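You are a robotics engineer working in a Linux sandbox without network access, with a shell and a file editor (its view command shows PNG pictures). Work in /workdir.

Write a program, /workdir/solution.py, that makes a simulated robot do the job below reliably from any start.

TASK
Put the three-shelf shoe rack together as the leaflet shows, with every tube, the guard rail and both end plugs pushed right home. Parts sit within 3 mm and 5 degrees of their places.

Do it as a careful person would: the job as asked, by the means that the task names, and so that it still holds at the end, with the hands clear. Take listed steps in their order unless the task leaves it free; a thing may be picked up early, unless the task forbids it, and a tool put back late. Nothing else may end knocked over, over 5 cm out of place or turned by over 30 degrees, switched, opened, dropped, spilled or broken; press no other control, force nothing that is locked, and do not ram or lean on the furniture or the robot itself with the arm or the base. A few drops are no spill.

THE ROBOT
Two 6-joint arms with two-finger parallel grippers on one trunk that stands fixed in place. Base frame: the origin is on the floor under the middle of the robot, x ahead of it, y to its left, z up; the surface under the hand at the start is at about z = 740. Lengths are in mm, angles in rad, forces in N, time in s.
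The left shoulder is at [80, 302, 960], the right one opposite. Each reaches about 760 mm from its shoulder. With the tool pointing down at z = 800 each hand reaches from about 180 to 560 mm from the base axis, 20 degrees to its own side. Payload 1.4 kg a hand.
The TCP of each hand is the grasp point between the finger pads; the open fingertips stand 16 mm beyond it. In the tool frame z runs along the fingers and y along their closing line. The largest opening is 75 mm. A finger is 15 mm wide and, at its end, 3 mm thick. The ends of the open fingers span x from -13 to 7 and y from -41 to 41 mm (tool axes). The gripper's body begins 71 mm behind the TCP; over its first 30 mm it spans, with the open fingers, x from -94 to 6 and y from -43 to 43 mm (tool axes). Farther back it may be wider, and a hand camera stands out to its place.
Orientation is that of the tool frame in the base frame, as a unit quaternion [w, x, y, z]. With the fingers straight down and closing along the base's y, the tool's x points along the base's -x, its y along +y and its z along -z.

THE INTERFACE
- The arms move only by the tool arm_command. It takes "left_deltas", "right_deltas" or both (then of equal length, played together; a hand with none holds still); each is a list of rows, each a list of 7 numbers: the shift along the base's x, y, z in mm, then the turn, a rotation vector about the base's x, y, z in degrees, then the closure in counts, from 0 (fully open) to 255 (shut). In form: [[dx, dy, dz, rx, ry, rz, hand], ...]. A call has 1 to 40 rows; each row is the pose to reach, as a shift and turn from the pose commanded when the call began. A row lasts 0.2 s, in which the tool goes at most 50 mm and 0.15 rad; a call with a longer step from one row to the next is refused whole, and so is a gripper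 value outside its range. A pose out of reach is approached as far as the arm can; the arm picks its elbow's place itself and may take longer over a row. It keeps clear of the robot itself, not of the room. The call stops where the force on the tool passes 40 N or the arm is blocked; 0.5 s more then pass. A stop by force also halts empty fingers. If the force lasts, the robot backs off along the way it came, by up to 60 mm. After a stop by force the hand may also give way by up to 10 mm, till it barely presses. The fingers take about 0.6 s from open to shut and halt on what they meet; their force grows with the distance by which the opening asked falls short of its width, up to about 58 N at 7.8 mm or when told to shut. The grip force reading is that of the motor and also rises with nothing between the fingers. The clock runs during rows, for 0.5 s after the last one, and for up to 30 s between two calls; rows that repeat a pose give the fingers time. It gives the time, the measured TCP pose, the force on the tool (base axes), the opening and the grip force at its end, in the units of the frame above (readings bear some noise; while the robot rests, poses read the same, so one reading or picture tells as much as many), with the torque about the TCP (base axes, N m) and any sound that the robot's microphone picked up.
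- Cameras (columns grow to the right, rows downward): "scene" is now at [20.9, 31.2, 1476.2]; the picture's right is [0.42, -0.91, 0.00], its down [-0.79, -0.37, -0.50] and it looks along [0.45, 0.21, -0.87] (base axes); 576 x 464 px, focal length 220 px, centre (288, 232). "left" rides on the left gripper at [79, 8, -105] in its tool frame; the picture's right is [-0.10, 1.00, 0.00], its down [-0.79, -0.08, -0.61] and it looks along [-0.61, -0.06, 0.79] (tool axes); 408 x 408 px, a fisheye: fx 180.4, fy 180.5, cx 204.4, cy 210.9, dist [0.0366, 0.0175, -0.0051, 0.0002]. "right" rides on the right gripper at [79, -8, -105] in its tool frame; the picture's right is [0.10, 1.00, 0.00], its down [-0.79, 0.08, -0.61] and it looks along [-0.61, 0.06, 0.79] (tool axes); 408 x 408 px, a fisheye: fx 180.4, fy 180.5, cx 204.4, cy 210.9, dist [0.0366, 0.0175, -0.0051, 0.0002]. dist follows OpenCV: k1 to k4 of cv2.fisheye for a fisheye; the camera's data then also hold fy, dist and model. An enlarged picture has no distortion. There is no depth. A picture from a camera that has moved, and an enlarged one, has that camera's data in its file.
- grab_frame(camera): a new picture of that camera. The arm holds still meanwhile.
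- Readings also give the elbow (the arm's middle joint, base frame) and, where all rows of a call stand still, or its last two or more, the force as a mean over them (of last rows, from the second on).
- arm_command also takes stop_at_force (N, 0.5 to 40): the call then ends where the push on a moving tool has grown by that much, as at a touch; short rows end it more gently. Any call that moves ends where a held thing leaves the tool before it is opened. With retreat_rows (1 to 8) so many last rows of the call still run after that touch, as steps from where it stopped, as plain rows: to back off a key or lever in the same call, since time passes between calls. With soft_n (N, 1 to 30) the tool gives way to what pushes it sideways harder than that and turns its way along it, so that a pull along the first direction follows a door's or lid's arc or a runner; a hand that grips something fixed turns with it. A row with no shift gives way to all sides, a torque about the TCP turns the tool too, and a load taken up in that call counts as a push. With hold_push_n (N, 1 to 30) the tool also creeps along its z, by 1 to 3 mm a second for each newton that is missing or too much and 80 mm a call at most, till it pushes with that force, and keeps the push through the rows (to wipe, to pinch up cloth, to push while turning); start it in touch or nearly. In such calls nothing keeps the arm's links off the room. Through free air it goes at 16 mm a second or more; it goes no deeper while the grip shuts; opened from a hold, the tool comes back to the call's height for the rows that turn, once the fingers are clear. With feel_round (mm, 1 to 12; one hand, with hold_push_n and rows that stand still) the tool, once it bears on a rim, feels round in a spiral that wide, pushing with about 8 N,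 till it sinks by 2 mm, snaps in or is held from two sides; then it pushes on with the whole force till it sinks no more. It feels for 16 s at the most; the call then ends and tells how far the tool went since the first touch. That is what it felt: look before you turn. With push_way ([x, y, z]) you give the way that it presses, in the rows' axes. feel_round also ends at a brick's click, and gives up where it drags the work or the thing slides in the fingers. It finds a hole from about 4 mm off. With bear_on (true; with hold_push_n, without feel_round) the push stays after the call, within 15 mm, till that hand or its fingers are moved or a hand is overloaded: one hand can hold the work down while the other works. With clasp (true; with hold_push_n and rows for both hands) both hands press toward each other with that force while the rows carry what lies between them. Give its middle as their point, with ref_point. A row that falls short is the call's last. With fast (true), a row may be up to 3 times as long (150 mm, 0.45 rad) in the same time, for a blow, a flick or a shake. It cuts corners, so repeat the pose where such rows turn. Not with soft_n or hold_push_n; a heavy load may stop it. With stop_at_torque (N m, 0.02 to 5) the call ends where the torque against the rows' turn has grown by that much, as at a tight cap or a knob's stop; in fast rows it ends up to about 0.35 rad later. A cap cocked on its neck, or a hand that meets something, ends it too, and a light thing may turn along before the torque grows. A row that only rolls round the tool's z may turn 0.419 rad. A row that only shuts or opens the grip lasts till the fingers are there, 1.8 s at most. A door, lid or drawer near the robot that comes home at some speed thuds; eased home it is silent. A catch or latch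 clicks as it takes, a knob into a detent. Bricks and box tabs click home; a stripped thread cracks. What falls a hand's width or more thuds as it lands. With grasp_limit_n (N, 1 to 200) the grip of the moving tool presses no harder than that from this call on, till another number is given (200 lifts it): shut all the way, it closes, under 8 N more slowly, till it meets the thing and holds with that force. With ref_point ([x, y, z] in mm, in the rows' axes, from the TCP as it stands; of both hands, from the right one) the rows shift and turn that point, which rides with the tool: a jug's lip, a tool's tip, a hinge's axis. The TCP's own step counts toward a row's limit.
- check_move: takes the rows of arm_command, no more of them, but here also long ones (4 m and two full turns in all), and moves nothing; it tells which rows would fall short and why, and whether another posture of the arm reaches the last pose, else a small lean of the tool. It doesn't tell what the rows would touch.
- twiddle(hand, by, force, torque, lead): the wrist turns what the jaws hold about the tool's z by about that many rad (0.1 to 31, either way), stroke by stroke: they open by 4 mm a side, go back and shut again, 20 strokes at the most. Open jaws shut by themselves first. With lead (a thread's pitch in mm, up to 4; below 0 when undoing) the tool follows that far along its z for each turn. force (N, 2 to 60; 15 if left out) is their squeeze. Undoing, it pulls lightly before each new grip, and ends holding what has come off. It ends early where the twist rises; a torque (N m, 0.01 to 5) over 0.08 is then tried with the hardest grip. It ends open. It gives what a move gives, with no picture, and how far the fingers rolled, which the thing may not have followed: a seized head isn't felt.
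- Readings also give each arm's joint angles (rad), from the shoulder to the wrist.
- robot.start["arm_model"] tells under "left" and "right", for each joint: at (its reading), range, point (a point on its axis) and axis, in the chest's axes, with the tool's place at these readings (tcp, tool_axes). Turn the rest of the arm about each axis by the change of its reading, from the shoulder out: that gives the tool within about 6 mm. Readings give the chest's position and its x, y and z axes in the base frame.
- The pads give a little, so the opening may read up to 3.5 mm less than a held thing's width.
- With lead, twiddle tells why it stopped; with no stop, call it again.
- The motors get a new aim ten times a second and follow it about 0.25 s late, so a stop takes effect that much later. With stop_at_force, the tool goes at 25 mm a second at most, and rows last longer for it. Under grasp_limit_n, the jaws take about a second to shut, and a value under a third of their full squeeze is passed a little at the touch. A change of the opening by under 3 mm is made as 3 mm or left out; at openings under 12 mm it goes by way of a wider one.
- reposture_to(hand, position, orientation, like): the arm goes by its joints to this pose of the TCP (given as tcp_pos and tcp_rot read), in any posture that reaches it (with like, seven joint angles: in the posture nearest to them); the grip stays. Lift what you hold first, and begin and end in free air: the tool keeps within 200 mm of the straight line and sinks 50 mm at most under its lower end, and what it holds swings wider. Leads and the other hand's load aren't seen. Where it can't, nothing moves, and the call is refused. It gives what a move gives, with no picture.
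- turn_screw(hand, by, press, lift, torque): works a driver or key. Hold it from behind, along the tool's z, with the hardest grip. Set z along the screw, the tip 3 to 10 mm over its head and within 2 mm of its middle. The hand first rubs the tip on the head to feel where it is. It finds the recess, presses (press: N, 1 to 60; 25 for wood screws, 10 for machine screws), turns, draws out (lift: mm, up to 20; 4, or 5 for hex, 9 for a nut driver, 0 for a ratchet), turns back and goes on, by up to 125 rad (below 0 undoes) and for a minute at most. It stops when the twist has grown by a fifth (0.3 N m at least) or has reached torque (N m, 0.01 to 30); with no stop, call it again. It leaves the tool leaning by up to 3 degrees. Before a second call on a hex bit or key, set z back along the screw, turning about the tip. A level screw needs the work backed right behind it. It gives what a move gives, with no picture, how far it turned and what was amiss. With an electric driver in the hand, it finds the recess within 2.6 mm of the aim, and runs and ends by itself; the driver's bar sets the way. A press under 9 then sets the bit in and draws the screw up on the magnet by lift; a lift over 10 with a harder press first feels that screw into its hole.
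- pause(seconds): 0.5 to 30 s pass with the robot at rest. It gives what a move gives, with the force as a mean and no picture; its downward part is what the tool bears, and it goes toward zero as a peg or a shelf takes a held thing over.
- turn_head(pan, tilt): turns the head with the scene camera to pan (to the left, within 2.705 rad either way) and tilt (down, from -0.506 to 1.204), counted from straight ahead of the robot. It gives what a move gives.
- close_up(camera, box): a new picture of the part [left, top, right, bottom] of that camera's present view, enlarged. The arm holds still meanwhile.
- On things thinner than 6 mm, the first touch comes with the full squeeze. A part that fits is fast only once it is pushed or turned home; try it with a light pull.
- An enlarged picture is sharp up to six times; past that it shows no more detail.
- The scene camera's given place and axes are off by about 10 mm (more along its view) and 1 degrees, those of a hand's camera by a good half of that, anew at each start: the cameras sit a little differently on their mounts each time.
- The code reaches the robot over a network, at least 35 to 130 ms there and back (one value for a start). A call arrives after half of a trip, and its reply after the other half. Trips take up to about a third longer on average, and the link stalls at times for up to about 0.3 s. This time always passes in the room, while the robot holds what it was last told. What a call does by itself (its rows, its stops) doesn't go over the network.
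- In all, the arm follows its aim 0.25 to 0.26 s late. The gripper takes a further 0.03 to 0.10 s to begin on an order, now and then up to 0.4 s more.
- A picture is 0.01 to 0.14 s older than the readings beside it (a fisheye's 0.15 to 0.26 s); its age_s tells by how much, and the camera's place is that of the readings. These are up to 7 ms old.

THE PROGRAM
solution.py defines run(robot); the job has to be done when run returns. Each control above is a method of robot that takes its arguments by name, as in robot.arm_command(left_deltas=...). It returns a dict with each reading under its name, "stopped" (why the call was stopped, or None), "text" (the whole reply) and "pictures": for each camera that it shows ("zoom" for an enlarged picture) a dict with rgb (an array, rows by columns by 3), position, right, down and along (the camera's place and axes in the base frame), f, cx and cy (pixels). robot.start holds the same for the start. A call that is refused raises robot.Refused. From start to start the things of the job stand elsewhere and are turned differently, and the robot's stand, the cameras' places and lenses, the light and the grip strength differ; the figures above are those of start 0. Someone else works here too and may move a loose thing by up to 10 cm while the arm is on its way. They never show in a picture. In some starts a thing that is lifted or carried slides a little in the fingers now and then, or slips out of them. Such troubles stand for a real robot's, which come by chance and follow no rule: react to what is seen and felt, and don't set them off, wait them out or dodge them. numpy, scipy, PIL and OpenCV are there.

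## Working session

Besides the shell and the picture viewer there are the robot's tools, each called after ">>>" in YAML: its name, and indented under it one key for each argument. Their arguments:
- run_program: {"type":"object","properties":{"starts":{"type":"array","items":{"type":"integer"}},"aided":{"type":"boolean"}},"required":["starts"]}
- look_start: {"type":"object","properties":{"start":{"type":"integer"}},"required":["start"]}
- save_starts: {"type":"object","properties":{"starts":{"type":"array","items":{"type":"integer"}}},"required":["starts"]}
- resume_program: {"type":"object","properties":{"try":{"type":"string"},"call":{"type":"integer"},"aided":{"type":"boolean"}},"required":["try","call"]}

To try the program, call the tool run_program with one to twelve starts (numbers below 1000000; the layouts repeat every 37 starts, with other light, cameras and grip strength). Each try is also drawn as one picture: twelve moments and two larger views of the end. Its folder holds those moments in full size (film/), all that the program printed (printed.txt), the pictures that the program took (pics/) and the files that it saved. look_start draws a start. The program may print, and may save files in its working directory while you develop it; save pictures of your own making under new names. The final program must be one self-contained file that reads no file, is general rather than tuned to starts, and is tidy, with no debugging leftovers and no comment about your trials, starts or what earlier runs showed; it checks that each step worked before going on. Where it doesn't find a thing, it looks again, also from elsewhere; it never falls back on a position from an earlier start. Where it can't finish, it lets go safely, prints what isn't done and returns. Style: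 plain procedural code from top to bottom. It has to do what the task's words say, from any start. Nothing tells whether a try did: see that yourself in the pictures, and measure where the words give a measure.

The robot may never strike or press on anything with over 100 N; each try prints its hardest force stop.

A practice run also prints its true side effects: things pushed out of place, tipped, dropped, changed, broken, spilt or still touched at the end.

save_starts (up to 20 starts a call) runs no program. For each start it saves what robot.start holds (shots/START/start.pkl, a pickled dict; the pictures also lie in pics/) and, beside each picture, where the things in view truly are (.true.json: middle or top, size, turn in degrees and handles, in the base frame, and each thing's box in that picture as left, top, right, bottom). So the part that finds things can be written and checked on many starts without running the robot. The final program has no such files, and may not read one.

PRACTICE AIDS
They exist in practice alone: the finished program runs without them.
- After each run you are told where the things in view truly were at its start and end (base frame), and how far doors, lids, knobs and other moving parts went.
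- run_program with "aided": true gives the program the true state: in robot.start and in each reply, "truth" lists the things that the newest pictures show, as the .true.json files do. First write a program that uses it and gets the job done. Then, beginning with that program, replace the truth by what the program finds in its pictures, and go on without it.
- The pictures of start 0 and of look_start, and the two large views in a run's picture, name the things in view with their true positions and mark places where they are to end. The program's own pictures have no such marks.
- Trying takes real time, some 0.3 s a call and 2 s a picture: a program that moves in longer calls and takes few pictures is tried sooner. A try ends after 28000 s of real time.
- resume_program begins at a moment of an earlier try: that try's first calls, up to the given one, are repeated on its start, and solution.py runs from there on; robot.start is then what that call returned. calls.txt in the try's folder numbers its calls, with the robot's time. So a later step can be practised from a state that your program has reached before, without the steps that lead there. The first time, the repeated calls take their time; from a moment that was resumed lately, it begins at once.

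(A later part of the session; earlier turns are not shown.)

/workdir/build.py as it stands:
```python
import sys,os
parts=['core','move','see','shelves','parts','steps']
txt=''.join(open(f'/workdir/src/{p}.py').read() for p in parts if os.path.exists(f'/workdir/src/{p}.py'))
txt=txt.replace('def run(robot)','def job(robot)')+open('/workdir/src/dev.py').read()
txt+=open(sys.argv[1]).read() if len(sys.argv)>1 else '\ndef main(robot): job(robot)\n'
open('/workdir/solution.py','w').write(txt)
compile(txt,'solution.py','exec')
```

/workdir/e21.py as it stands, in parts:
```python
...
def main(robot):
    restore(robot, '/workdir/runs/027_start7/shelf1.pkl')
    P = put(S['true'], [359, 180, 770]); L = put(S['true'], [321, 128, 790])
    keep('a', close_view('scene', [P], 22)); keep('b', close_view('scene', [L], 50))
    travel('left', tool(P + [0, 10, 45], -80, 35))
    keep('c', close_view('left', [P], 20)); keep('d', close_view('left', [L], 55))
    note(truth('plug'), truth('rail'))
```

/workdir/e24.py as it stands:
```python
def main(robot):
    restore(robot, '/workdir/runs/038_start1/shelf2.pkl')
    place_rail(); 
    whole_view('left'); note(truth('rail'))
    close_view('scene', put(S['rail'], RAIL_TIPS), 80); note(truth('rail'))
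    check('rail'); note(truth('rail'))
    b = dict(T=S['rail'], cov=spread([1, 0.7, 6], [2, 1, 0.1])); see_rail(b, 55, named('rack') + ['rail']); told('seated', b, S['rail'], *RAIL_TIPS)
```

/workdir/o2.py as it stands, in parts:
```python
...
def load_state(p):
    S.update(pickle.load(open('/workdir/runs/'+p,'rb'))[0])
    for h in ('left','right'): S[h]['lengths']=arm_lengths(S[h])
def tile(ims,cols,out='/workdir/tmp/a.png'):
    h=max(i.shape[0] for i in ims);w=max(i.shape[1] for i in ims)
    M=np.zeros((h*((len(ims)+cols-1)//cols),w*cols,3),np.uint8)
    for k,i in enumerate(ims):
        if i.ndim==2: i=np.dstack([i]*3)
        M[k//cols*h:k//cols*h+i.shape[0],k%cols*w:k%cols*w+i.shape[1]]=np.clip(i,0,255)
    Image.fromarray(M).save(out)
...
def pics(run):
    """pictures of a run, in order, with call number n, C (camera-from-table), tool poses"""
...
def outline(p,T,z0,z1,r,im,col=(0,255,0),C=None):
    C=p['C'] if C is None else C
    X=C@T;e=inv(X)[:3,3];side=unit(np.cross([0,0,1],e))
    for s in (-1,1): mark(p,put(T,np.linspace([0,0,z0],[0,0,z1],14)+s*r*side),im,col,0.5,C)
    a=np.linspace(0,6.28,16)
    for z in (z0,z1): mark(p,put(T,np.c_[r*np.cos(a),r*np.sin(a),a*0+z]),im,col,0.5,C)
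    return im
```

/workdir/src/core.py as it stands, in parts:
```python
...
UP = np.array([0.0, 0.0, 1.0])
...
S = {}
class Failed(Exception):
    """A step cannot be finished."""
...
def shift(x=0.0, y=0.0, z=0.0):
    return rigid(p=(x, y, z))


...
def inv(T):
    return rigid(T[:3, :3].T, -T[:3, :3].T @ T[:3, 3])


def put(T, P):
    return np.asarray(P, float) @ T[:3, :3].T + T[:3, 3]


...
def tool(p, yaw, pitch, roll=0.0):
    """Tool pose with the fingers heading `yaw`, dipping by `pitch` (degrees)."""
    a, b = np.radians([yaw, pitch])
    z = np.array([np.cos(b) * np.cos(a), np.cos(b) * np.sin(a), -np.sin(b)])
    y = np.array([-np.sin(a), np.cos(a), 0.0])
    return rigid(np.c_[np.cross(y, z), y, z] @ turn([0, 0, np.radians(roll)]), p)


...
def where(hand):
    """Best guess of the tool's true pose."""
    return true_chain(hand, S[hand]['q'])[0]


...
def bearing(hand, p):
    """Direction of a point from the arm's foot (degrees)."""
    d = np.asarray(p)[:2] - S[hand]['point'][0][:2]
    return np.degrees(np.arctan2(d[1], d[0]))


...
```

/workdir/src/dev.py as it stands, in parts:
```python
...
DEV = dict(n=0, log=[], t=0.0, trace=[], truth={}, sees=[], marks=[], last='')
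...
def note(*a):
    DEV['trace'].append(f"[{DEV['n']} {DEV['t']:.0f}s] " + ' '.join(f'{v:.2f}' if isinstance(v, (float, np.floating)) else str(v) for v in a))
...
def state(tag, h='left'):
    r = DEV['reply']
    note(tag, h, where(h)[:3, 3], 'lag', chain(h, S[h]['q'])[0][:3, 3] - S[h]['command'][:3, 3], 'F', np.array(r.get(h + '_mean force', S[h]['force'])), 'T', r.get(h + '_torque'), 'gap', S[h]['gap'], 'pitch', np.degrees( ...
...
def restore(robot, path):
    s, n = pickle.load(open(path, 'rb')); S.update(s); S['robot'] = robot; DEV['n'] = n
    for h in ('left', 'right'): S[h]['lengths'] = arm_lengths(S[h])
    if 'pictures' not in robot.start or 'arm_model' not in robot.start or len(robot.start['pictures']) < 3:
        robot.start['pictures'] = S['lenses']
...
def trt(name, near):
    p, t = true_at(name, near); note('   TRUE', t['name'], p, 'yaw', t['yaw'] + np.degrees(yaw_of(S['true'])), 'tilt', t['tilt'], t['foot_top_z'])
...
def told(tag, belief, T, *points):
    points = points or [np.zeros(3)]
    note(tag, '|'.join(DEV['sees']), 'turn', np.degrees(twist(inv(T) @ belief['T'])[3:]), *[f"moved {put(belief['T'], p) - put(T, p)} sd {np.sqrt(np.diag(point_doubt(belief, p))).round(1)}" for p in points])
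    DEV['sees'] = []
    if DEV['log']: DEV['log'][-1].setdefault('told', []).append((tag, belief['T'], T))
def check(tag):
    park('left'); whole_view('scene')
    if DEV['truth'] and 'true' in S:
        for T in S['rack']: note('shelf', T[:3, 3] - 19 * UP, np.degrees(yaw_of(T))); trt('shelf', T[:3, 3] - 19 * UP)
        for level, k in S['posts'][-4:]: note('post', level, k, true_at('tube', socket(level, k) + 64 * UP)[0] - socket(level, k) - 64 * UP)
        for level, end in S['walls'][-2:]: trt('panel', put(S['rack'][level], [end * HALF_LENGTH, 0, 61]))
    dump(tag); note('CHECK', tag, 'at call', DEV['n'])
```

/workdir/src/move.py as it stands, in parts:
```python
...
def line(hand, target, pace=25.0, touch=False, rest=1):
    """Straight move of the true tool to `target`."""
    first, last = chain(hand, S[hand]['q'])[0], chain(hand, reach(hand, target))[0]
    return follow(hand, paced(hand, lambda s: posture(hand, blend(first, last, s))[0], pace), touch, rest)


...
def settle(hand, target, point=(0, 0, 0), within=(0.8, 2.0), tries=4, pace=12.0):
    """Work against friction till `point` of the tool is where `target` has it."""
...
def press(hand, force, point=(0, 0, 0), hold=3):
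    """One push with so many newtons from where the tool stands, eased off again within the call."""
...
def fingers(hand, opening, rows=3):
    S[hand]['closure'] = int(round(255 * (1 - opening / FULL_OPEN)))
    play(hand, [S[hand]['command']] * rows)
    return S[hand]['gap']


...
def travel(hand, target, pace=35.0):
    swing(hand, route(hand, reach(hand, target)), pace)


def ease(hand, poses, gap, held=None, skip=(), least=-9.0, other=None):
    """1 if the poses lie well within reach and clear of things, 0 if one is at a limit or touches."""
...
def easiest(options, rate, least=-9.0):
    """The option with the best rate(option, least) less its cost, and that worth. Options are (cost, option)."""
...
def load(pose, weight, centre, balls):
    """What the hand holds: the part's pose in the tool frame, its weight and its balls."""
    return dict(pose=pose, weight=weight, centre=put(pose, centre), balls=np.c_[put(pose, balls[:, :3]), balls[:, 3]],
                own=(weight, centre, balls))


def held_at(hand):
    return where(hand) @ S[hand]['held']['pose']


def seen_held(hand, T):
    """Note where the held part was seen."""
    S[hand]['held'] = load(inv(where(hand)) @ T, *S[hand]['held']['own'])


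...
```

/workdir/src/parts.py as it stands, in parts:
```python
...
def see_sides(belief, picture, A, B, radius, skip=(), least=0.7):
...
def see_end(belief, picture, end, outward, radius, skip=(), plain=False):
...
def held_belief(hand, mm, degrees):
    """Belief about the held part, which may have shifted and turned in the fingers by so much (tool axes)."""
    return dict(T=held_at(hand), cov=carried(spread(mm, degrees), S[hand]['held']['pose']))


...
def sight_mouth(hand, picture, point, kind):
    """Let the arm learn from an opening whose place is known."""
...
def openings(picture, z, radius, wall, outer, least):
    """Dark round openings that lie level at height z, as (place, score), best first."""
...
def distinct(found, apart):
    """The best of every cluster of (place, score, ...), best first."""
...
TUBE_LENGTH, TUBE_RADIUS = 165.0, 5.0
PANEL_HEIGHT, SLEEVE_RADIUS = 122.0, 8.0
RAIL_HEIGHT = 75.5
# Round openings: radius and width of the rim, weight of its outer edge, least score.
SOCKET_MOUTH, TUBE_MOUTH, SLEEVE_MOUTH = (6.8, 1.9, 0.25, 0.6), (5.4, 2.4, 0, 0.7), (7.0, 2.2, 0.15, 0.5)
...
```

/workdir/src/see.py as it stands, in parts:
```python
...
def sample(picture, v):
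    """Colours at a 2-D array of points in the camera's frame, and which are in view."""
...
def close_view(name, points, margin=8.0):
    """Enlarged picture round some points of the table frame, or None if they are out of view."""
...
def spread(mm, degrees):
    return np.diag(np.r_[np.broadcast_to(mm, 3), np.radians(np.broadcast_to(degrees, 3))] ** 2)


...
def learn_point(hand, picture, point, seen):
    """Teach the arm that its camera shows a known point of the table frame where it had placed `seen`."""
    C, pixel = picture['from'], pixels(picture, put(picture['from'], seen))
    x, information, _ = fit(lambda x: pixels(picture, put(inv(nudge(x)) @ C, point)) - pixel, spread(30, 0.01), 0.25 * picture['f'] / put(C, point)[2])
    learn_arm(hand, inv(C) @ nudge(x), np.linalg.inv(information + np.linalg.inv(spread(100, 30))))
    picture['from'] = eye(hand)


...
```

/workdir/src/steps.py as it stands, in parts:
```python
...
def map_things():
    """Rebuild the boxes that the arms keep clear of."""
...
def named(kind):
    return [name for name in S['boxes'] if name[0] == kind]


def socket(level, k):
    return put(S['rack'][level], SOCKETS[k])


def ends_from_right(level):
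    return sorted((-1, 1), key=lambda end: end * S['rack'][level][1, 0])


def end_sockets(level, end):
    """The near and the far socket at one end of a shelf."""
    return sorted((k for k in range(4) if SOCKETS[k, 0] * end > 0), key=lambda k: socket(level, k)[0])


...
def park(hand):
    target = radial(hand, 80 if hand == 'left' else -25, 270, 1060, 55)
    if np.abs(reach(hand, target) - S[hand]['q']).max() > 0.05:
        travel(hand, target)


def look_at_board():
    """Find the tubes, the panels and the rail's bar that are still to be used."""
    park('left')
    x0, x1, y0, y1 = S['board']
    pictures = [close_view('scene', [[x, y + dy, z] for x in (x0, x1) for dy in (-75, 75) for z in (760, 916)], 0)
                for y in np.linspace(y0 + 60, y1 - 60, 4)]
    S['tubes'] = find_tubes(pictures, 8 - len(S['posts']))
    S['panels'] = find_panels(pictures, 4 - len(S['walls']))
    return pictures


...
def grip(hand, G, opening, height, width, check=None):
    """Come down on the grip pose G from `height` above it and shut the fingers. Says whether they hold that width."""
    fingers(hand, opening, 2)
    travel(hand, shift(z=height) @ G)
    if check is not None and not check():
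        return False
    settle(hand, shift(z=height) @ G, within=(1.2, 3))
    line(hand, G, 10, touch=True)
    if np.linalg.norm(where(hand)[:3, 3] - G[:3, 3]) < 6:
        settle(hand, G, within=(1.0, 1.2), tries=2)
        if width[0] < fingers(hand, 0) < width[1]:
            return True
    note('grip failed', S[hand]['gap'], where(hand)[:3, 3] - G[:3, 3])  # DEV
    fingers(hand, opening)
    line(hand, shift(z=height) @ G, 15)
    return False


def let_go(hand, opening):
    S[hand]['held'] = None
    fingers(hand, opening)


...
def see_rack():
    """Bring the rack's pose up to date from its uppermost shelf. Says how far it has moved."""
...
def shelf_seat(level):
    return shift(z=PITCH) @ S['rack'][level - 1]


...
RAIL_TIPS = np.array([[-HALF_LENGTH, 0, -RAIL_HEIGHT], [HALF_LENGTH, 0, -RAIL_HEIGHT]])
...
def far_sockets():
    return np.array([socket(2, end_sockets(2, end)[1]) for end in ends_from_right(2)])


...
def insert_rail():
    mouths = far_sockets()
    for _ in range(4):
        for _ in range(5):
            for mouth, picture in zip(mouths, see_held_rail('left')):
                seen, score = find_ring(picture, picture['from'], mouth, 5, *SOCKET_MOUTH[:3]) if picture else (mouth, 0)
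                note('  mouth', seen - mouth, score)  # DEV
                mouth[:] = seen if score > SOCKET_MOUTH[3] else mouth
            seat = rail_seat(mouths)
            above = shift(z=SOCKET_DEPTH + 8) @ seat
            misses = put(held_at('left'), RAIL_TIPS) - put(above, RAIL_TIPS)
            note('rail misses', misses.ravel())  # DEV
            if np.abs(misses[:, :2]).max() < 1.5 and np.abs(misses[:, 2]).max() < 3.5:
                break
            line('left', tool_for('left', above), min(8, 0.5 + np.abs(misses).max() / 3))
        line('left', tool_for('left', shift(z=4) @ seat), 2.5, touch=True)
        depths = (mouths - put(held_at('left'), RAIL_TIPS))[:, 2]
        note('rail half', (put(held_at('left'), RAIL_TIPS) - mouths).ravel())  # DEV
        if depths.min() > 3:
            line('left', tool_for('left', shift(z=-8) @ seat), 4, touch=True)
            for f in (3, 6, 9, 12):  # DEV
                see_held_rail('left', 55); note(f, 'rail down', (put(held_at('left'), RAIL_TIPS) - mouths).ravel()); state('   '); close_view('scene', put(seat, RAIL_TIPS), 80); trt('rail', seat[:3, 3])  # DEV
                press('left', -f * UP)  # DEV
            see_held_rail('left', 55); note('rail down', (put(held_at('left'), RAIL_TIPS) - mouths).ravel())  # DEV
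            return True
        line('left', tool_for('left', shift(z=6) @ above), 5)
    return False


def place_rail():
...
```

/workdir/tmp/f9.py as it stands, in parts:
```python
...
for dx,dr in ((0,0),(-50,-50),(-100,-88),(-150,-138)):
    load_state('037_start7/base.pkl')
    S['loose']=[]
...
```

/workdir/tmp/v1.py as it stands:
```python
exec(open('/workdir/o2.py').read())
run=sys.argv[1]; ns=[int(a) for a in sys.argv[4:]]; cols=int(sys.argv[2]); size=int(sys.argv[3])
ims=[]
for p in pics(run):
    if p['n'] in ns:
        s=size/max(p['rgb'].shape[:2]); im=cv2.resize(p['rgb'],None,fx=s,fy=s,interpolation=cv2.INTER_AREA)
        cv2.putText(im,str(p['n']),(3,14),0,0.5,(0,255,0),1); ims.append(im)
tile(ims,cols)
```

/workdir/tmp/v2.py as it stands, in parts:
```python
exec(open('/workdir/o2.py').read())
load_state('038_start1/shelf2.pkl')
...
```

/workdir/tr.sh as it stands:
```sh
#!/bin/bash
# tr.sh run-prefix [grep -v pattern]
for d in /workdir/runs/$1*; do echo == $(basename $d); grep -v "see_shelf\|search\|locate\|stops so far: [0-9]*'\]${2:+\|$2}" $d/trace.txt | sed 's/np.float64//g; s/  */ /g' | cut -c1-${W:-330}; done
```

```bash
cd /workdir && W=300 ./tr.sh 039 'there\|File\|\^\|post \|standing\|printed rack\|stiff\|] shelf' | tail -52
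```

```text
== 039_start1
[434 0s] rail stands scene sides 1.6 s9|scene sides 1.9 s3|scene sides 1.4 s4|scene sides 1.6 s3 turn [1.33 0.02 0.11] moved [ 0.39 -2.09 -0.7 ] sd [0.3 0.4 0.9]
[434 0s] rail grips [0. 0. 0. 1.75 0. 0. ] 1.00 [-140. 0. 0.] 60.00 0.77
[434 0s] meeting [ 360. -20. 1020.] -10.00 0.96
[446 733s] held rail scene sides 1.9 s17|scene sides 2.1 s2|scene end 3.5 s0|scene sides 1.1 s7|scene sides 2.3 s1|scene end 2.8 s2 turn [ 1.57 -0.52 0.37] moved [-1.51 2.74 -1.02] sd [0.4 0.8 1.1] moved [-4.17 3.18 2.87] sd [0.4 0.8 1.2]
[451 749s] taking [ 0.12 -0.32 1.09]
[458 768s] held rail scene sides 2.7 s3|scene sides 1.9 s5|scene end 3.1 s2|scene sides 2.6 s1|scene sides 1.9 s19|scene end 3.5 s0 turn [-0.57 -0.03 0.6 ] moved [ 2.54 1.67 -3.5 ] sd [0.4 2.5 1.3] moved [-1.85 1.67 -3.33] sd [0.4 0.6 0.4]
[458 768s] mouth [-0.04 -0.58 0. ] 0.63
[458 768s] mouth [-0.49 0.18 0. ] 0.77
[458 768s] rail misses [ 2.31 1.63 5.05 -1.2 1.63 4.84]
[461 770s] held rail scene sides 2.7 s4|scene sides 1.9 s2|scene end 3.1 s1|scene sides 2.6 s3|scene sides 1.8 s1|scene end 3.5 s0 turn [-0.14 -0.08 0.15] moved [ 1.1 0.26 -0.71] sd [0.3 2.3 1.2] moved [-0.01 0.26 -0.14] sd [0.3 0.5 0.3]
[461 770s] mouth [0.03 0.36 0. ] 0.66
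[461 770s] mouth [-0.01 -0.04 0. ] 0.76
[461 770s] rail misses [ 2.26 0.76 -0.35 0.39 0.76 1.91]
[464 772s] held rail scene sides 2.6 s2|scene sides 1.9 s5|scene end 2.9 s0|scene sides 2.6 s1|scene sides 1.8 s1|scene end 3.5 s1 turn [-0.02 0.1 -0.08] moved [-0.32 -0.48 0.48] sd [0.3 2.4 1.2] moved [ 0.28 -0.48 -0.23] sd [0.3 0.5 0.3]
[464 772s] mouth [ 0.1 -0.08 0. ] 0.65
[464 772s] mouth [-0.18 0.14 0. ] 0.71
[464 772s] rail misses [-0.66 -0.4 0.45 0.66 -0.41 -1.4 ]
[465 775s] rail half [ 1.62 0.08 -8.89 0.88 -0.5 -10.48]
[468 777s] held rail scene sides 2.6 s2|scene sides 1.8 s6|scene sides 2.5 s2|scene sides 2.1 s1 turn [ 0. -0.14 0.2 ] moved [ 1.45 1.58 -1.01] sd [0.5 4.3 1.9] moved [-0.08 1.58 0.02] sd [0.5 1. 0.5]
[468 777s] 3 rail down [ 3.06 2.19 -21.14 1.32 1.62 -19.07]
[468 777s] left [ 676.67 300.16 1170.23] lag [ 1.54 -0.06 -4.91] F [ 2.7 -0.2 -0.2] T None gap 8.60 pitch 9.95
[469 777s] TRUE bent guard rail [ 675.62 302.51 1135. ] yaw -90.09 tilt 0 [1094.0, 1175.0]
[472 780s] held rail scene sides 2.6 s2|scene sides 1.9 s4|scene sides 2.5 s2|scene sides 2.0 s1 turn [-0.12 -0.12 0.14] moved [ 1.44 0.23 -0.73] sd [0.5 4.2 1.9] moved [0.38 0.22 0.15] sd [0.5 1. 0.5]
[472 780s] 6 rail down [ 5.23 2.43 -22.03 1.58 1.84 -19.03]
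[472 780s] left [ 676.72 300.15 1170.09] lag [ 0.41 -0.23 -8.02] F [ 0.7 -0.1 -0.3] T None gap 8.60 pitch 9.76
[473 780s] TRUE bent guard rail [ 676.62 302.53 1134. ] yaw -90.09 tilt 0 [1094.0, 1175.0]
[476 784s] held rail scene sides 2.6 s2|scene sides 1.9 s2|scene sides 2.5 s2|scene sides 2.0 s1 turn [-0.07 -0.12 0.19] moved [ 1.47 -0.14 -0.9 ] sd [0.5 4.2 1.9] moved [ 0.07 -0.16 -0.03] sd [0.5 1. 0.5]
[476 784s] 9 rail down [ 7.19 2.64 -22.77 1.84 2.03 -19. ]
[476 784s] left [ 676.89 300.51 1170.19] lag [ 0.54 0.21 -7.79] F [-0.2 0.6 0.1] T None gap 8.60 pitch 9.63
[477 784s] TRUE bent guard rail [ 676.62 302.53 1134. ] yaw -90.09 tilt 1 [1094.0, 1175.0]
[480 788s] held rail scene sides 2.6 s2|scene sides 1.9 s2|scene sides 2.5 s2|scene sides 2.0 s0 turn [-0.06 -0.09 0.14] moved [ 1.19 0.14 -0.66] sd [0.4 4.2 1.9] moved [ 0.14 0.12 -0.04] sd [0.4 0.9 0.5]
[480 788s] 12 rail down [ 9.29 2.73 -23.38 2.31 2.09 -19. ]
[480 788s] left [ 677.28 300.45 1170.23] lag [ 0.76 -0.21 -7.87] F [ 0.5 -0.2 -0.7] T None gap 8.60 pitch 9.47
[481 788s] TRUE bent guard rail [ 676.62 302.53 1134. ] yaw -90.09 tilt 1 [1094.0, 1175.0]
[484 794s] held rail scene sides 2.6 s5|scene sides 1.8 s4|scene sides 2.5 s2|scene sides 2.0 s0 turn [-0.07 -0.03 0.12] moved [ 1.16 -0.02 -0.39] sd [0.4 4.2 1.9] moved [ 0.27 -0.04 -0.16] sd [0.4 1. 0.6]
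[484 794s] rail down [ 10.58 3.22 -23.96 1.8 2.54 -19.15]
[488 798s] [{'name': 'bent guard rail', 'centre': [685.0, 289.0, 1134.0], 'size': [436.0, 10.0, 82.0], 'yaw': -91.0, 'tilt': 0, 'foot_top_z': [1094.0, 1175.0]}]
[489 798s] [{'name': 'bent guard rail', 'centre': [685.0, 289.0, 1134.0], 'size': [436.0, 10.0, 82.0], 'yaw': -91.0, 'tilt': 0, 'foot_top_z': [1094.0, 1175.0]}]
[491 805s] CHECK rail at call 491
[491 805s] [{'name': 'bent guard rail', 'centre': [685.0, 289.0, 1134.0], 'size': [436.0, 10.0, 82.0], 'yaw': -91.0, 'tilt': 0, 'foot_top_z': [1094.0, 1175.0]}]
[493 805s] seated scene sides 2.6 s2|scene sides 1.9 s5|scene sides 2.5 s3|scene sides 2.0 s3 turn [ 0.59 -0.03 0.01] moved [-0.82 1.48 -1.73] sd [0.2 1.2 0.4] moved [-0.88 1.48 -1.48] sd [0.2 0.7 0.4]
```

```bash
cd /workdir && cat >> src/parts.py <<'EOF'


def darkness(picture, centre):
    """How much darker than its surroundings a plug's head at this place would be, all over."""
    ring = np.array([[np.cos(a), np.sin(a), 0] for a in np.arange(16) * np.pi / 8])
    colours = sample(picture, put(picture['from'], centre + np.array([3 * ring, 6 * ring, 14 * ring])))[0][..., 0] + 10
    return np.log(np.percentile(colours[2], 25) / np.percentile(colours[:2], 80))


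def find_plugs(pictures, bounds, count):
    x0, x1, y0, y1 = bounds
    found = distinct([(p, score + darkness(picture, p)) for picture in pictures
                      for p, score in openings(picture, PLUG_TOP - 7, 11.0, 4.5, 0, 0.6)[:40] if x0 < p[0] < x1 and y0 < p[1] < y1], 20)
    note('plugs', np.array([[*f[0][:2], f[1]] for f in found[:count + 2]]).ravel())  # DEV
    return [shift(*p + 7 * UP) for p, score in found[:count] if score > 1.3]


def see_plug(belief, picture, skip):
    """Work the outline of a plug's head into a belief."""
    seen = see_sides(belief, picture, -3.5 * UP, (1 - PLUG_HEAD) * UP, PLUG_RADIUS, skip)
    return see_end(belief, picture, -PLUG_HEAD * UP, -UP, PLUG_RADIUS, skip) and seen
EOF
sed -i 's/^RAIL_HEIGHT = 75.5/RAIL_HEIGHT = 75.5\nPLUG_TOP, PLUG_RADIUS, PLUG_HEAD, PLUG_LENGTH = 778.0, 8.0, 13.0, 25.0/' src/parts.py
cat > tmp/v3.py <<'EOF'
exec(open('/workdir/o2.py').read())
load_state('038_start1/rail.pkl'); map_things()
P=[p for p in pics('038_start1') if p['n']>481]
pl=find_plugs(P,S['board'],2); print(DEV['trace'], put(S['true'],[[309,260,778],[309,180,778]]))
for T in pl:
  for p in P[:2]:
    b=dict(T=T,cov=spread([2,2,0.01],0.01)); print(see_plug(b,p,['board']),DEV['sees'],b['T'][:3,3]); DEV['sees']=[]
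# side view
load_state('027_start7/shelf1.pkl')
p=[q for q in pics('034_start7')][2]; T=shift(*put(S['true'],[359,180,778])); b=dict(T=T,cov=spread([2,2,2],0.01))
print(see_plug(b,p,list(S['boxes'])),DEV['sees'],b['T'][:3,3]-T[:3,3])
im=p['rgb'].copy(); outline(p,b['T'],-13,-3,8,im); outline(p,b['T'],-.1,0,2,im); outline(p,b['T'],-27,-13,8.8,im,(255,0,0)); tile([im],1)
EOF
python3 tmp/v3.py
```

```text
['[0 0s] plugs [301.51 267.4    1.51 303.11 186.6    1.38 368.71 350.6    1.02 404.58 350.7    1.01]'] [[301.13 267.54 778.  ]
 [302.4  187.55 778.  ]]
True ['scene sides 2.3 s10', 'scene end 3.6 s0'] [301.89 267.84 778.  ]
True ['scene sides 2.2 s5', 'scene end 3.8 s0'] [302.12 267.67 778.  ]
True ['scene sides 2.1 s5', 'scene end 3.8 s0'] [303.26 187.63 778.  ]
True ['scene sides 2.2 s6', 'scene end 3.7 s0'] [303.2  187.65 778.  ]
True ['left sides 2.7 s0', 'left end 3.1 s0'] [-0.86  0.02  0.49]
```

View /workdir/tmp/a.png

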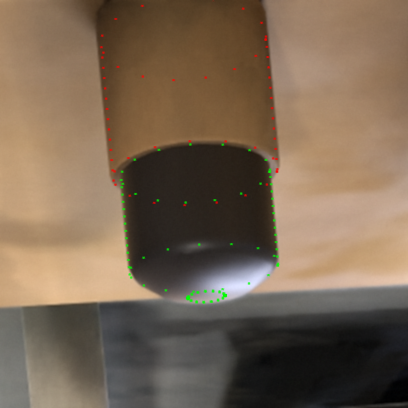

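```bash
cd /workdir && python3 - <<'EOF'
def sub(f,a,b,n=1):
    s=open(f).read(); assert s.count(a)>=1,(f,a); open(f,'w').write(s.replace(a,b) if n==0 else s.replace(a,b,n))
p='src/parts.py'; st='src/steps.py'
s=open(p).read(); i=s.index('def darkness'); j=s.index('def find_plugs')
s=s[:i]+'''def blackness(picture, centre):
    """How much darker and greyer than the wood round it a plug's head at this place would be."""
    ring = np.array([[np.cos(a), np.sin(a), 0] for a in np.arange(16) * np.pi / 8])
    colours = np.log(sample(picture, put(picture['from'], centre + np.array([3 * ring, 6 * ring, 14 * ring])))[0] + 10)
    warmth = 1.5 * colours[..., 0] - colours[..., 2]
    return np.median(warmth[2]) - np.median(warmth[:2])


'''+s[j:].replace('darkness(','blackness(').replace('score > 1.3]','score > 1.5]')
open(p,'w').write(s)
s=open(st).read()
i=s.index("            for f in (3, 6, 9, 12):"); j=s.index("            return True",i)
s=s[:i]+"            press('left', -5 * UP, hold=2)\n            note('rail down', (put(held_at('left'), RAIL_TIPS) - mouths).ravel())  # DEV\n"+s[j:]
s=s.replace('''    mouths = far_sockets()
    for _ in range(4):
        for _ in range(5):
''','''    mouths, taken = far_sockets(), S['left']['held']
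    for _ in range(4):
        for _ in range(5):
            S['left']['held'] = taken
''')
s=s.replace('''def look_at_board():
    """Find the tubes, the panels and the rail's bar that are still to be used."""
    park('left')
    x0, x1, y0, y1 = S['board']
    pictures = [close_view('scene', [[x, y + dy, z] for x in (x0, x1) for dy in (-75, 75) for z in (760, 916)], 0)
                for y in np.linspace(y0 + 60, y1 - 60, 4)]
''','''def board_pictures():
    park('left')
    x0, x1, y0, y1 = S['board']
    return [close_view('scene', [[x, y + dy, z] for x in (x0, x1) for dy in (-75, 75) for z in (760, 916)], 0)
            for y in np.linspace(y0 + 60, y1 - 60, 4)]


def look_at_board():
    """Find the tubes and the panels that are still to be used."""
    pictures = board_pictures()
''')
s+='''

# ---------------------------------------------------------------- the plugs

PLUG_LOAD = 0.05, np.zeros(3), np.array([[0, 0, -8, 8.0], [0, 0, -20, 5]])
PLUG_TIP = np.array([0, 0, -PLUG_LENGTH])
PLUG_STEM = PLUG_LENGTH - PLUG_HEAD
PLUG_WIDTH = (12.5, 15.6)
FINGER_CORNER = np.array([7.0, 0, 16])


def corner_at(point, heading, pitch):
    """Tool pose with the fingers' lowest corner at a point."""
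    return tool(point, heading, pitch) @ shift(*-FINGER_CORNER)


def plan_plug(T, mouth):
    """Tool poses that grip the plug at T by its head and that seat it in the socket at `mouth`."""
    out, view = bearing('left', mouth), np.degrees(np.arctan2(*(mouth - S['scene'][:3, 3])[1::-1]))
    plans = {}

    def rate(pitch, least):
        picks = [(abs(yaw) / 400, corner_at(T[:3, 3] - (PLUG_HEAD - 2) * UP, bearing('left', T[:3, 3]) + yaw, pitch)) for yaw in range(-75, 76, 15)]
        pick, picking = easiest(picks, lambda G, least: ease('left', [G, shift(z=30) @ G], 28, skip=['board'], least=least), least)
        places = [(abs(yaw) / 300 + max(0, 30 - abs(out + yaw - view)) / 100, corner_at(mouth + 2 * UP, out + yaw, pitch)) for yaw in range(-48, 49, 12)]
        place, placing = easiest(places, lambda G, least: ease('left', [G, shift(z=PLUG_STEM + 14) @ G], 28, skip=named('rack'), least=least), least)
        plans[pitch] = pick, place
        return -9 if pick is None or place is None else min(picking, placing)

    pitch, worth = easiest([(abs(pitch - 48) / 300, pitch) for pitch in range(33, 76, 3)], rate, -0.3)
    if pitch is None:
        raise Failed('no plug can be brought to a socket')
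    note('plan plug', pitch, worth, [round(np.degrees(np.arctan2(G[1, 2], G[0, 2]))) for G in plans[pitch]])  # DEV
    return plans[pitch]


def see_standing_plug(T):
    belief = dict(T=T, cov=spread([2.5, 2.5, 0.01], 0.01))
    seen = see_plug(belief, close_view('scene', [T[:3, 3]], 25), list(S['boxes']))
    told('plug', belief, T)  # DEV
    return belief['T'] if seen else None


def plug_is_there(T):
    """Check a standing plug with the hand's camera, and let the arm learn from it."""
    picture = close_view('left', put(T, [[0, 0, 0], PLUG_TIP]), 16)
    belief = dict(T=T, cov=spread(2.2, 0.01))
    there = see_plug(belief, picture, ['board'])
    if there:
        learn_point('left', picture, put(T, -PLUG_HEAD * UP), put(belief['T'], -PLUG_HEAD * UP))
    told('there', belief, T)  # DEV
    return there


def see_plug_over(mouth):
    T, skip = held_at('left'), named('rack')
    near = close_view('left', [mouth - 3 * UP, T[:3, 3]], 14)
    far = close_view('scene', [mouth, T[:3, 3]], 20)
    sight_mouth('left', near, mouth, SOCKET_MOUTH)
    belief = held_belief('left', [1.5, 1, 1.5], [0.5, 3, 0.5])
    T = belief['T']  # DEV
    see_sides(belief, near, PLUG_TIP + 2 * UP, PLUG_TIP + 10 * UP, TUBE_RADIUS, skip)
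    see_end(belief, near, -PLUG_HEAD * UP, -UP, PLUG_RADIUS, skip)
    told('held plug', belief, T, PLUG_TIP)  # DEV
    seen_held('left', belief['T'])


def insert_plug(mouth):
    for offset in ((0, 0), (0, 0), (3, 0), (-3, 0), (0, 3), (0, -3)):
        see_plug_over(mouth)
        tip = put(S['left']['held']['pose'], PLUG_TIP)
        at_mouth = shift(*mouth + [*offset, 0] - put(where('left'), tip)) @ where('left')
        line('left', shift(z=7) @ at_mouth, 5)
        e = settle('left', shift(z=5) @ at_mouth, tip)
        line('left', shift(z=-PLUG_STEM - 4) @ at_mouth, 3, touch=True)
        depth = mouth[2] - put(where('left'), tip)[2]
        note('insert', e, put(where('left'), tip) - mouth)  # DEV
        close_view('left', [mouth], 25); trt('plug', mouth)  # DEV
        if depth > 4:
            return True
        line('left', shift(z=14) @ at_mouth, 6)
    return False


def place_plug(end):
    park('left')
    see_rack()
    mouth = socket(2, end_sockets(2, end)[0])
    T = see_standing_plug(S['plugs'][0])
    G, place = plan_plug(T, mouth)
    if not grip('left', G, 28, 30, PLUG_WIDTH, lambda: plug_is_there(T)):
        return False
    close_view('left', [T[:3, 3]], 25); note('gap', S['left']['gap'])  # DEV
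    S['left']['held'] = load(inv(where('left')) @ T, *PLUG_LOAD)
    del S['plugs'][0]
    line('left', shift(z=30) @ where('left'), 8)
    travel('left', shift(z=PLUG_STEM + 14) @ place)
    if not insert_plug(mouth):
        raise Failed('a plug does not go into its socket')
    line('left', shift(z=0.5) @ where('left'), 5, touch=True)
    let_go('left', 28)
    line('left', shift(z=22) @ place, 8)
    close_view('left', [mouth], 25); trt('plug', mouth)  # DEV
    fingers('left', 0)
    for f in (5, 10, 20):  # DEV
        line('left', shift(z=PLUG_HEAD - 4) @ place, 4, touch=True)
        press('left', -f * UP, FINGER_CORNER); state('pressed')
        line('left', shift(z=30) @ place, 8)
        close_view('left', [mouth], 25); trt('plug', mouth)  # DEV
    return True


def place_plugs():
    S['plugs'] = find_plugs(board_pictures(), S['board'], 2)
    for end in ends_from_right(2):
        place_plug(end)
'''
open(st,'w').write(s)
EOF
cat > tmp/f10.py <<'EOF'
exec(open('/workdir/o2.py').read())
import time
load_state('038_start1/rail.pkl'); map_things()
P=[p for p in pics('038_start1') if p['n']>481]
pl=find_plugs(P,S['board'],2); print(DEV['trace'])
for dx,dr in ((0,0),(-50,-55),(-100,-95),(-150,-138)):
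    load_state('037_start7/base.pkl')
    S['loose']=[]
    S['rail']=None; S['rack']=[shift(x=dr,y=40*(dx<-60))@T for T in S['rack']]; S['board']=np.array(S['board'])+[dx,dx,0,0]
    S['work']=np.array(S['work'])+[dx,dx,0,0]
    S['tubes']=[];S['panels']=[];S['posts']=[(l,k) for l in (0,1) for k in range(4)];S['walls']=[(l,e) for l in (0,1) for e in (-1,1)]
    S['rack'].append(shelf_seat(1)); S['rack'].append(shelf_seat(2)); map_things()
    t=time.time(); DEV['trace']=[]
    for y in (180,260):
      for end in ends_from_right(2):
        try: plan_plug(shift(*put(S['true'],[359+dx,y,778])),socket(2,end_sockets(2,end)[0]))
        except Failed as e: note(e)
    print('layout',dx,round(time.time()-t,1),*[l[6:] for l in DEV['trace']])
EOF
python3 tmp/f10.py
cat > e24.py <<'EOF'
def main(robot):
    restore(robot, '/workdir/runs/038_start1/shelf2.pkl')
    place_rail(); check('rail')
    place_plugs(); check('plugs')
EOF
python3 build.py e24.py
```

```text
['[0 0s] plugs [302.98 186.7    1.9  301.51 267.4    1.9  249.76 541.44   0.94 404.58 350.7    0.91]']
layout 0 0.3  plan plug 42 0.98 [-23, -26]  plan plug 39 0.93 [-23, 12]  plan plug 42 0.98 [-9, -26]  plan plug 39 0.90 [-39, 12]
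layout -50 0.2  plan plug 48 0.96 [-42, -29]  plan plug 48 0.96 [-42, 15]  plan plug 48 0.93 [-41, -29]  plan plug 48 0.93 [-41, 15]
layout -100 0.6  plan plug 54 0.91 [-63, -26]  plan plug 51 0.88 [-78, 34]  plan plug 51 0.88 [-59, -26]  plan plug 51 0.88 [-59, 34]
layout -150 1.2  plan plug 48 0.31 [-115, -30]  plan plug 48 0.31 [-115, 26]  plan plug 54 -0.29 [-93, -30]  plan plug 54 -0.29 [-93, 26]
```

>>> resume_program:
  try: "038_start1"
  call: 431
  aided: true

```text
start 1: the program ran to its end; ended at 911 s after 117 calls; force stops 0; side effects: none; picture: runs/040_start1/film.png
truly, at the start (base frame, mm): printed rack shelf middle [595.0, 340.0, 759.0], turned -90.0 degrees; printed rack shelf middle [500.0, 750.0, 759.0], turned 0.0 degrees; printed rack shelf middle [500.0, -70.0, 759.0], turned 0.0 degrees; upright rack tube middle [359.0, 294.0, 833.0], turned -90.0 degrees; upright rack tube middle [359.0, 243.0, 833.0], turned -90.0 degrees; upright rack tube middle [359.0, 191.0, 833.0], turned -90.0 degrees; upright rack tube middle [359.0, 138.0, 833.0], turned -90.0 degrees; upright rack tube middle [415.0, 294.0, 833.0], turned -90.0 degrees; upright rack tube middle [415.0, 242.0, 833.0], turned -90.0 degrees; upright rack tube middle [415.0, 191.0, 833.0], turned -90.0 degrees; upright rack tube middle [415.0, 138.0, 833.0], turned -90.0 degrees; stiff rack panel middle [309.0, 465.0, 812.0], turned -90.0 degrees; stiff rack panel middle [346.0, 465.0, 812.0], turned -90.0 degrees; stiff rack panel middle [383.0, 465.0, 812.0], turned -90.0 degrees; stiff rack panel middle [420.0, 465.0, 812.0], turned -90.0 degrees; rack end plug middle [309.0, 260.0, 766.0], turned -90.0 degrees
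truly, at the end (base frame, mm): printed rack shelf middle [571.0, 290.0, 759.0], turned -91.0 degrees; printed rack shelf middle [571.0, 290.0, 926.0], turned -91.0 degrees; printed rack shelf middle [570.0, 290.0, 1093.0], turned -91.0 degrees; upright rack tube middle [680.0, 76.0, 1009.0], turned -113.0 degrees; upright rack tube middle [461.0, 503.0, 842.0], turned 2.0 degrees; upright rack tube middle [688.0, 499.0, 1009.0], turned -53.0 degrees; upright rack tube middle [461.0, 503.0, 1009.0], turned -65.0 degrees; stiff rack panel middle [575.0, 501.0, 839.0], turned 179.0 degrees; stiff rack panel middle [574.0, 501.0, 1006.0], turned 179.0 degrees; stiff rack panel middle [566.0, 78.0, 1006.0], turned 179.0 degrees; stiff rack panel middle [566.0, 78.0, 839.0], turned 179.0 degrees; rack end plug middle [452.0, 80.0, 1110.0], turned -79.0 degrees; rack end plug middle [460.0, 503.0, 1110.0], turned -33.0 degrees; bent guard rail middle [684.0, 288.0, 1134.0], turned -91.0 degrees; small red t-shirt middle [471.0, -315.0, 776.0], its own corners (two of the hem, then the upper outer ends) [[475.0, -394.0, 745.0], [467.0, -322.0, 745.0], [569.0, -266.0, 745.0], [394.0, -370.0, 745.0]], the middle of its top edge [494.0, -231.0, 749.0], 20% lying open; washing basket middle [480.0, -318.0, 785.0], turned 0.0 degrees
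```

```bash
cd /workdir && W=260 ./tr.sh 040 'File\|\^\|post \|standing\|printed rack\|stiff\|] shelf\|mouth\|held rail' | tail -52
```

```text
== 040_start1
[434 0s] rail stands scene sides 1.6 s9|scene sides 2.0 s3|scene sides 1.4 s1|scene sides 1.6 s3 turn [1.26 0.02 0.14] moved [ 0.51 -1.95 -0.73] sd [0.3 0.3 0.9]
[434 0s] rail grips [0. 0. 0. 1.75 0. 0. ] 1.00 [-140. 0. 0.] 60.00 0.77
[434 0s] meeting [ 360. -20. 1020.] -10.00 0.96
[453 751s] taking [-0.13 -0.8 1.12]
[460 771s] rail misses [ 0.72 0.63 8.03 -0.05 0.6 3.19]
[463 772s] rail misses [ 3.24 3.51 -1.09 -0.61 3.5 0.14]
[466 774s] rail misses [-0.5 -0.23 0.12 1.45 -0.24 -1.25]
[467 777s] rail half [ 0.71 0.94 -10.35 -0.47 -0.11 -9.87]
[469 783s] rail down [ 2.96 2.05 -20.12 0.73 1. -18.77]
[474 794s] CHECK rail at call 474
[478 794s] plugs [301.76 267.04 1.91 302.98 186.7 1.9 249.76 541.44 0.99 404.58 350.7 0.9 ]
[480 794s] plug scene sides 1.6 s8|scene end 3.0 s0 turn [0. 0. 0.] moved [0.12 0.86 0. ] sd [0.3 0.3 0. ]
[480 794s] plan plug 48 0.93 [-38, -28]
[483 801s] there left sides 2.1 s5|left end 3.2 s0 turn [-0. 0. -0.] moved [-3.19 -3.31 -0.13] sd [1.2 1. 0.8]
[489 810s] gap 14.30
[493 817s] held plug sight 0.80 [-1.01 -0.12 0. ]|left sides 2.1 s3|left end 2.4 s0 turn [-0.02 0.28 -0.04] moved [-0.95 -1.58 0.83] sd [1.5 1.2 0.5]
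[495 821s] insert [-0.1 0.39 -1.33] [ 1.91 -0.96 -13.61]
[496 821s] TRUE rack end plug [ 444.95 91.81 1110. ] yaw -78.09 tilt 1 [1098.0, 1123.0]
[500 826s] TRUE rack end plug [ 445.95 91.82 1110. ] yaw -78.09 tilt 0 [1098.0, 1123.0]
[503 832s] pressed left [ 439.86 92.55 1139.66] lag [-0.36 -0.26 0.22] F [-2.62 1.36 -3.66] T [-0.03, -0.02, -0.01] gap 0.00 pitch 48.40
[505 834s] TRUE rack end plug [ 445.96 90.82 1110. ] yaw -78.09 tilt 0 [1098.0, 1123.0]
[507 840s] pressed left [ 440.46 94.04 1139.42] lag [-0.28 -0.89 -1.11] F [ 0.92 -0.25 0.43] T [0.0, -0.02, 0.01] gap 0.00 pitch 48.21
[509 842s] TRUE rack end plug [ 446.96 90.84 1110. ] yaw -78.09 tilt 0 [1098.0, 1123.0]
[511 848s] pressed left [ 441.03 91.19 1139.56] lag [ 0.4 -1.61 0.25] F [ 0.76 -0.21 0.2 ] T [0.01, -0.03, -0.02] gap 0.00 pitch 48.01
[513 850s] TRUE rack end plug [ 446.98 89.84 1110. ] yaw -78.09 tilt 0 [1098.0, 1123.0]
[516 856s] plug scene sides 1.7 s5|scene end 2.8 s0 turn [-0. -0. 0.] moved [0.33 0.82 0. ] sd [0.3 0.3 0. ]
[516 856s] plan plug 45 0.95 [-40, 17]
[519 863s] there left sides 2.3 s1|left end 3.3 s0 turn [-0. 0. -0.] moved [-1.88 -0.8 0.36] sd [1.2 1.1 0.8]
[522 866s] gap 14.30
[526 873s] held plug sight 0.61 [ 1.51 -1.36 0. ]|left sides 2.9 s1|left end 2.6 s0 turn [ 0.12 0.3 -0.03] moved [ 0.07 -1.12 0.62] sd [1.4 1.3 0.5]
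[528 878s] insert [ 0.66 -0.32 -0.32] [ 1.76 1.09 -12.87]
[529 878s] TRUE rack end plug [ 447.24 512.9 1110. ] yaw -32.09 tilt 1 [1098.0, 1123.0]
[533 882s] TRUE rack end plug [ 448.24 512.91 1110. ] yaw -32.09 tilt 0 [1098.0, 1123.0]
[536 889s] pressed left [ 440.72 512.66 1141.77] lag [-0.93 0.51 1.58] F [-3.5 -1.81 -3.87] T [0.04, 0.0, -0.02] gap 0.00 pitch 45.31
[538 890s] TRUE rack end plug [ 448.24 512.91 1110. ] yaw -32.09 tilt 0 [1098.0, 1123.0]
[540 896s] pressed left [ 441.93 512.45 1140.99] lag [-0.22 0.52 -0.14] F [-0.68 -0.13 -1.37] T [0.0, -0.01, -0.01] gap 0.00 pitch 45.11
[542 898s] TRUE rack end plug [ 448.24 512.91 1110. ] yaw -32.09 tilt 0 [1098.0, 1123.0]
[544 906s] pressed left [ 442.3 512.43 1139.23] lag [ 0.39 0.77 -0.09] F [ 0.37 -0.42 0.16] T [0.05, 0.01, 0.0] gap 0.00 pitch 44.57
[546 908s] TRUE rack end plug [ 448.24 512.91 1110. ] yaw -32.09 tilt 0 [1098.0, 1123.0]
[548 911s] CHECK plugs at call 548
```

```bash
cd /workdir && python3 tmp/v1.py 040_start1 4 300 483 489 492 493 496 500 513 548
```

```text
(no output)
```

View /workdir/tmp/a.png

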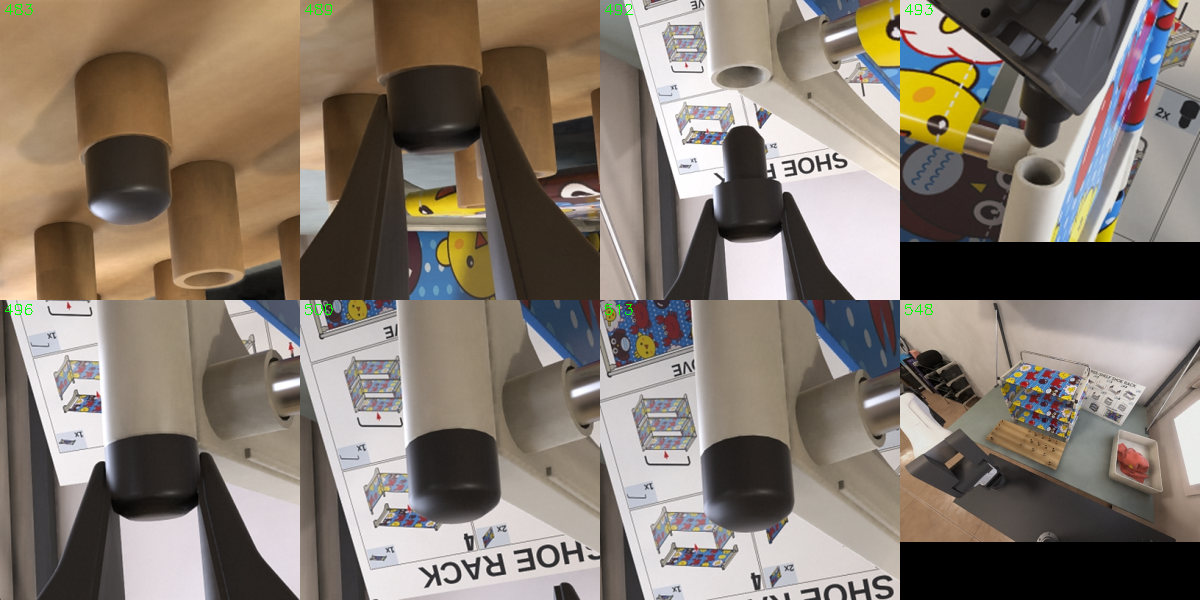

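```bash
cd /workdir; ls -l --time-style=full-iso runs/037_start*/{ready,tubes0,tubes1}.pkl runs/037_start*/trace.txt runs/036_start8/trace.txt runs/040_start1/{solution.py,trace.txt} | awk '{print $7,$9}'; grep -h "there" runs/037*/trace.txt | sed 's/  */ /g' | cut -c1-150 | grep "NO"; python3 - <<'EOF'
import pickle,collections
L=pickle.load(open('/workdir/runs/037_start1/log.pkl','rb'))
print(collections.Counter(e['name'] for e in L))
EOF
sed -n 95,125p runs/037_start1/calls.txt | cut -c1-110
```

```text
22:22:29.135527453 runs/036_start8/trace.txt
22:27:34.295081870 runs/037_start1/ready.pkl
22:43:21.745196069 runs/037_start1/trace.txt
22:32:13.745932489 runs/037_start1/tubes0.pkl
22:41:39.205547197 runs/037_start1/tubes1.pkl
22:27:44.200381905 runs/037_start7/ready.pkl
22:44:47.132386572 runs/037_start7/trace.txt
22:33:18.061625001 runs/037_start7/tubes0.pkl
22:42:31.731765836 runs/037_start7/tubes1.pkl
23:28:49.992584072 runs/040_start1/solution.py
23:35:14.826221666 runs/040_start1/trace.txt
[245 380s] there left sides 2.0 s24 NO turn [0. 0. 0.] moved [0. 0. 0.] sd [2.2 2.2 2.2]
Counter({'arm_command': 250, 'close_up': 112, 'grab_frame': 15, 'turn_head': 1})
95 135.4 s arm_command
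96 137.2 s arm_command
97 138.1 s arm_command
98 139.5 s arm_command
99 141.5 s arm_command
100 142.5 s arm_command
101 145.5 s arm_command
102 145.6 s close_up
103 147.0 s arm_command
104 149.3 s arm_command
105 150.7 s arm_command
106 152.7 s arm_command
107 154.0 s arm_command
108 155.8 s arm_command
109 158.2 s arm_command
110 161.8 s arm_command
111 161.8 s close_up
112 162.3 s close_up
113 162.4 s close_up
114 164.4 s arm_command
115 165.8 s arm_command
116 168.1 s arm_command
117 169.9 s arm_command
118 170.9 s arm_command
119 172.2 s arm_command
120 174.0 s arm_command
121 175.0 s arm_command
122 178.3 s arm_command
123 178.3 s close_up
124 180.7 s arm_command
125 182.2 s arm_command
```

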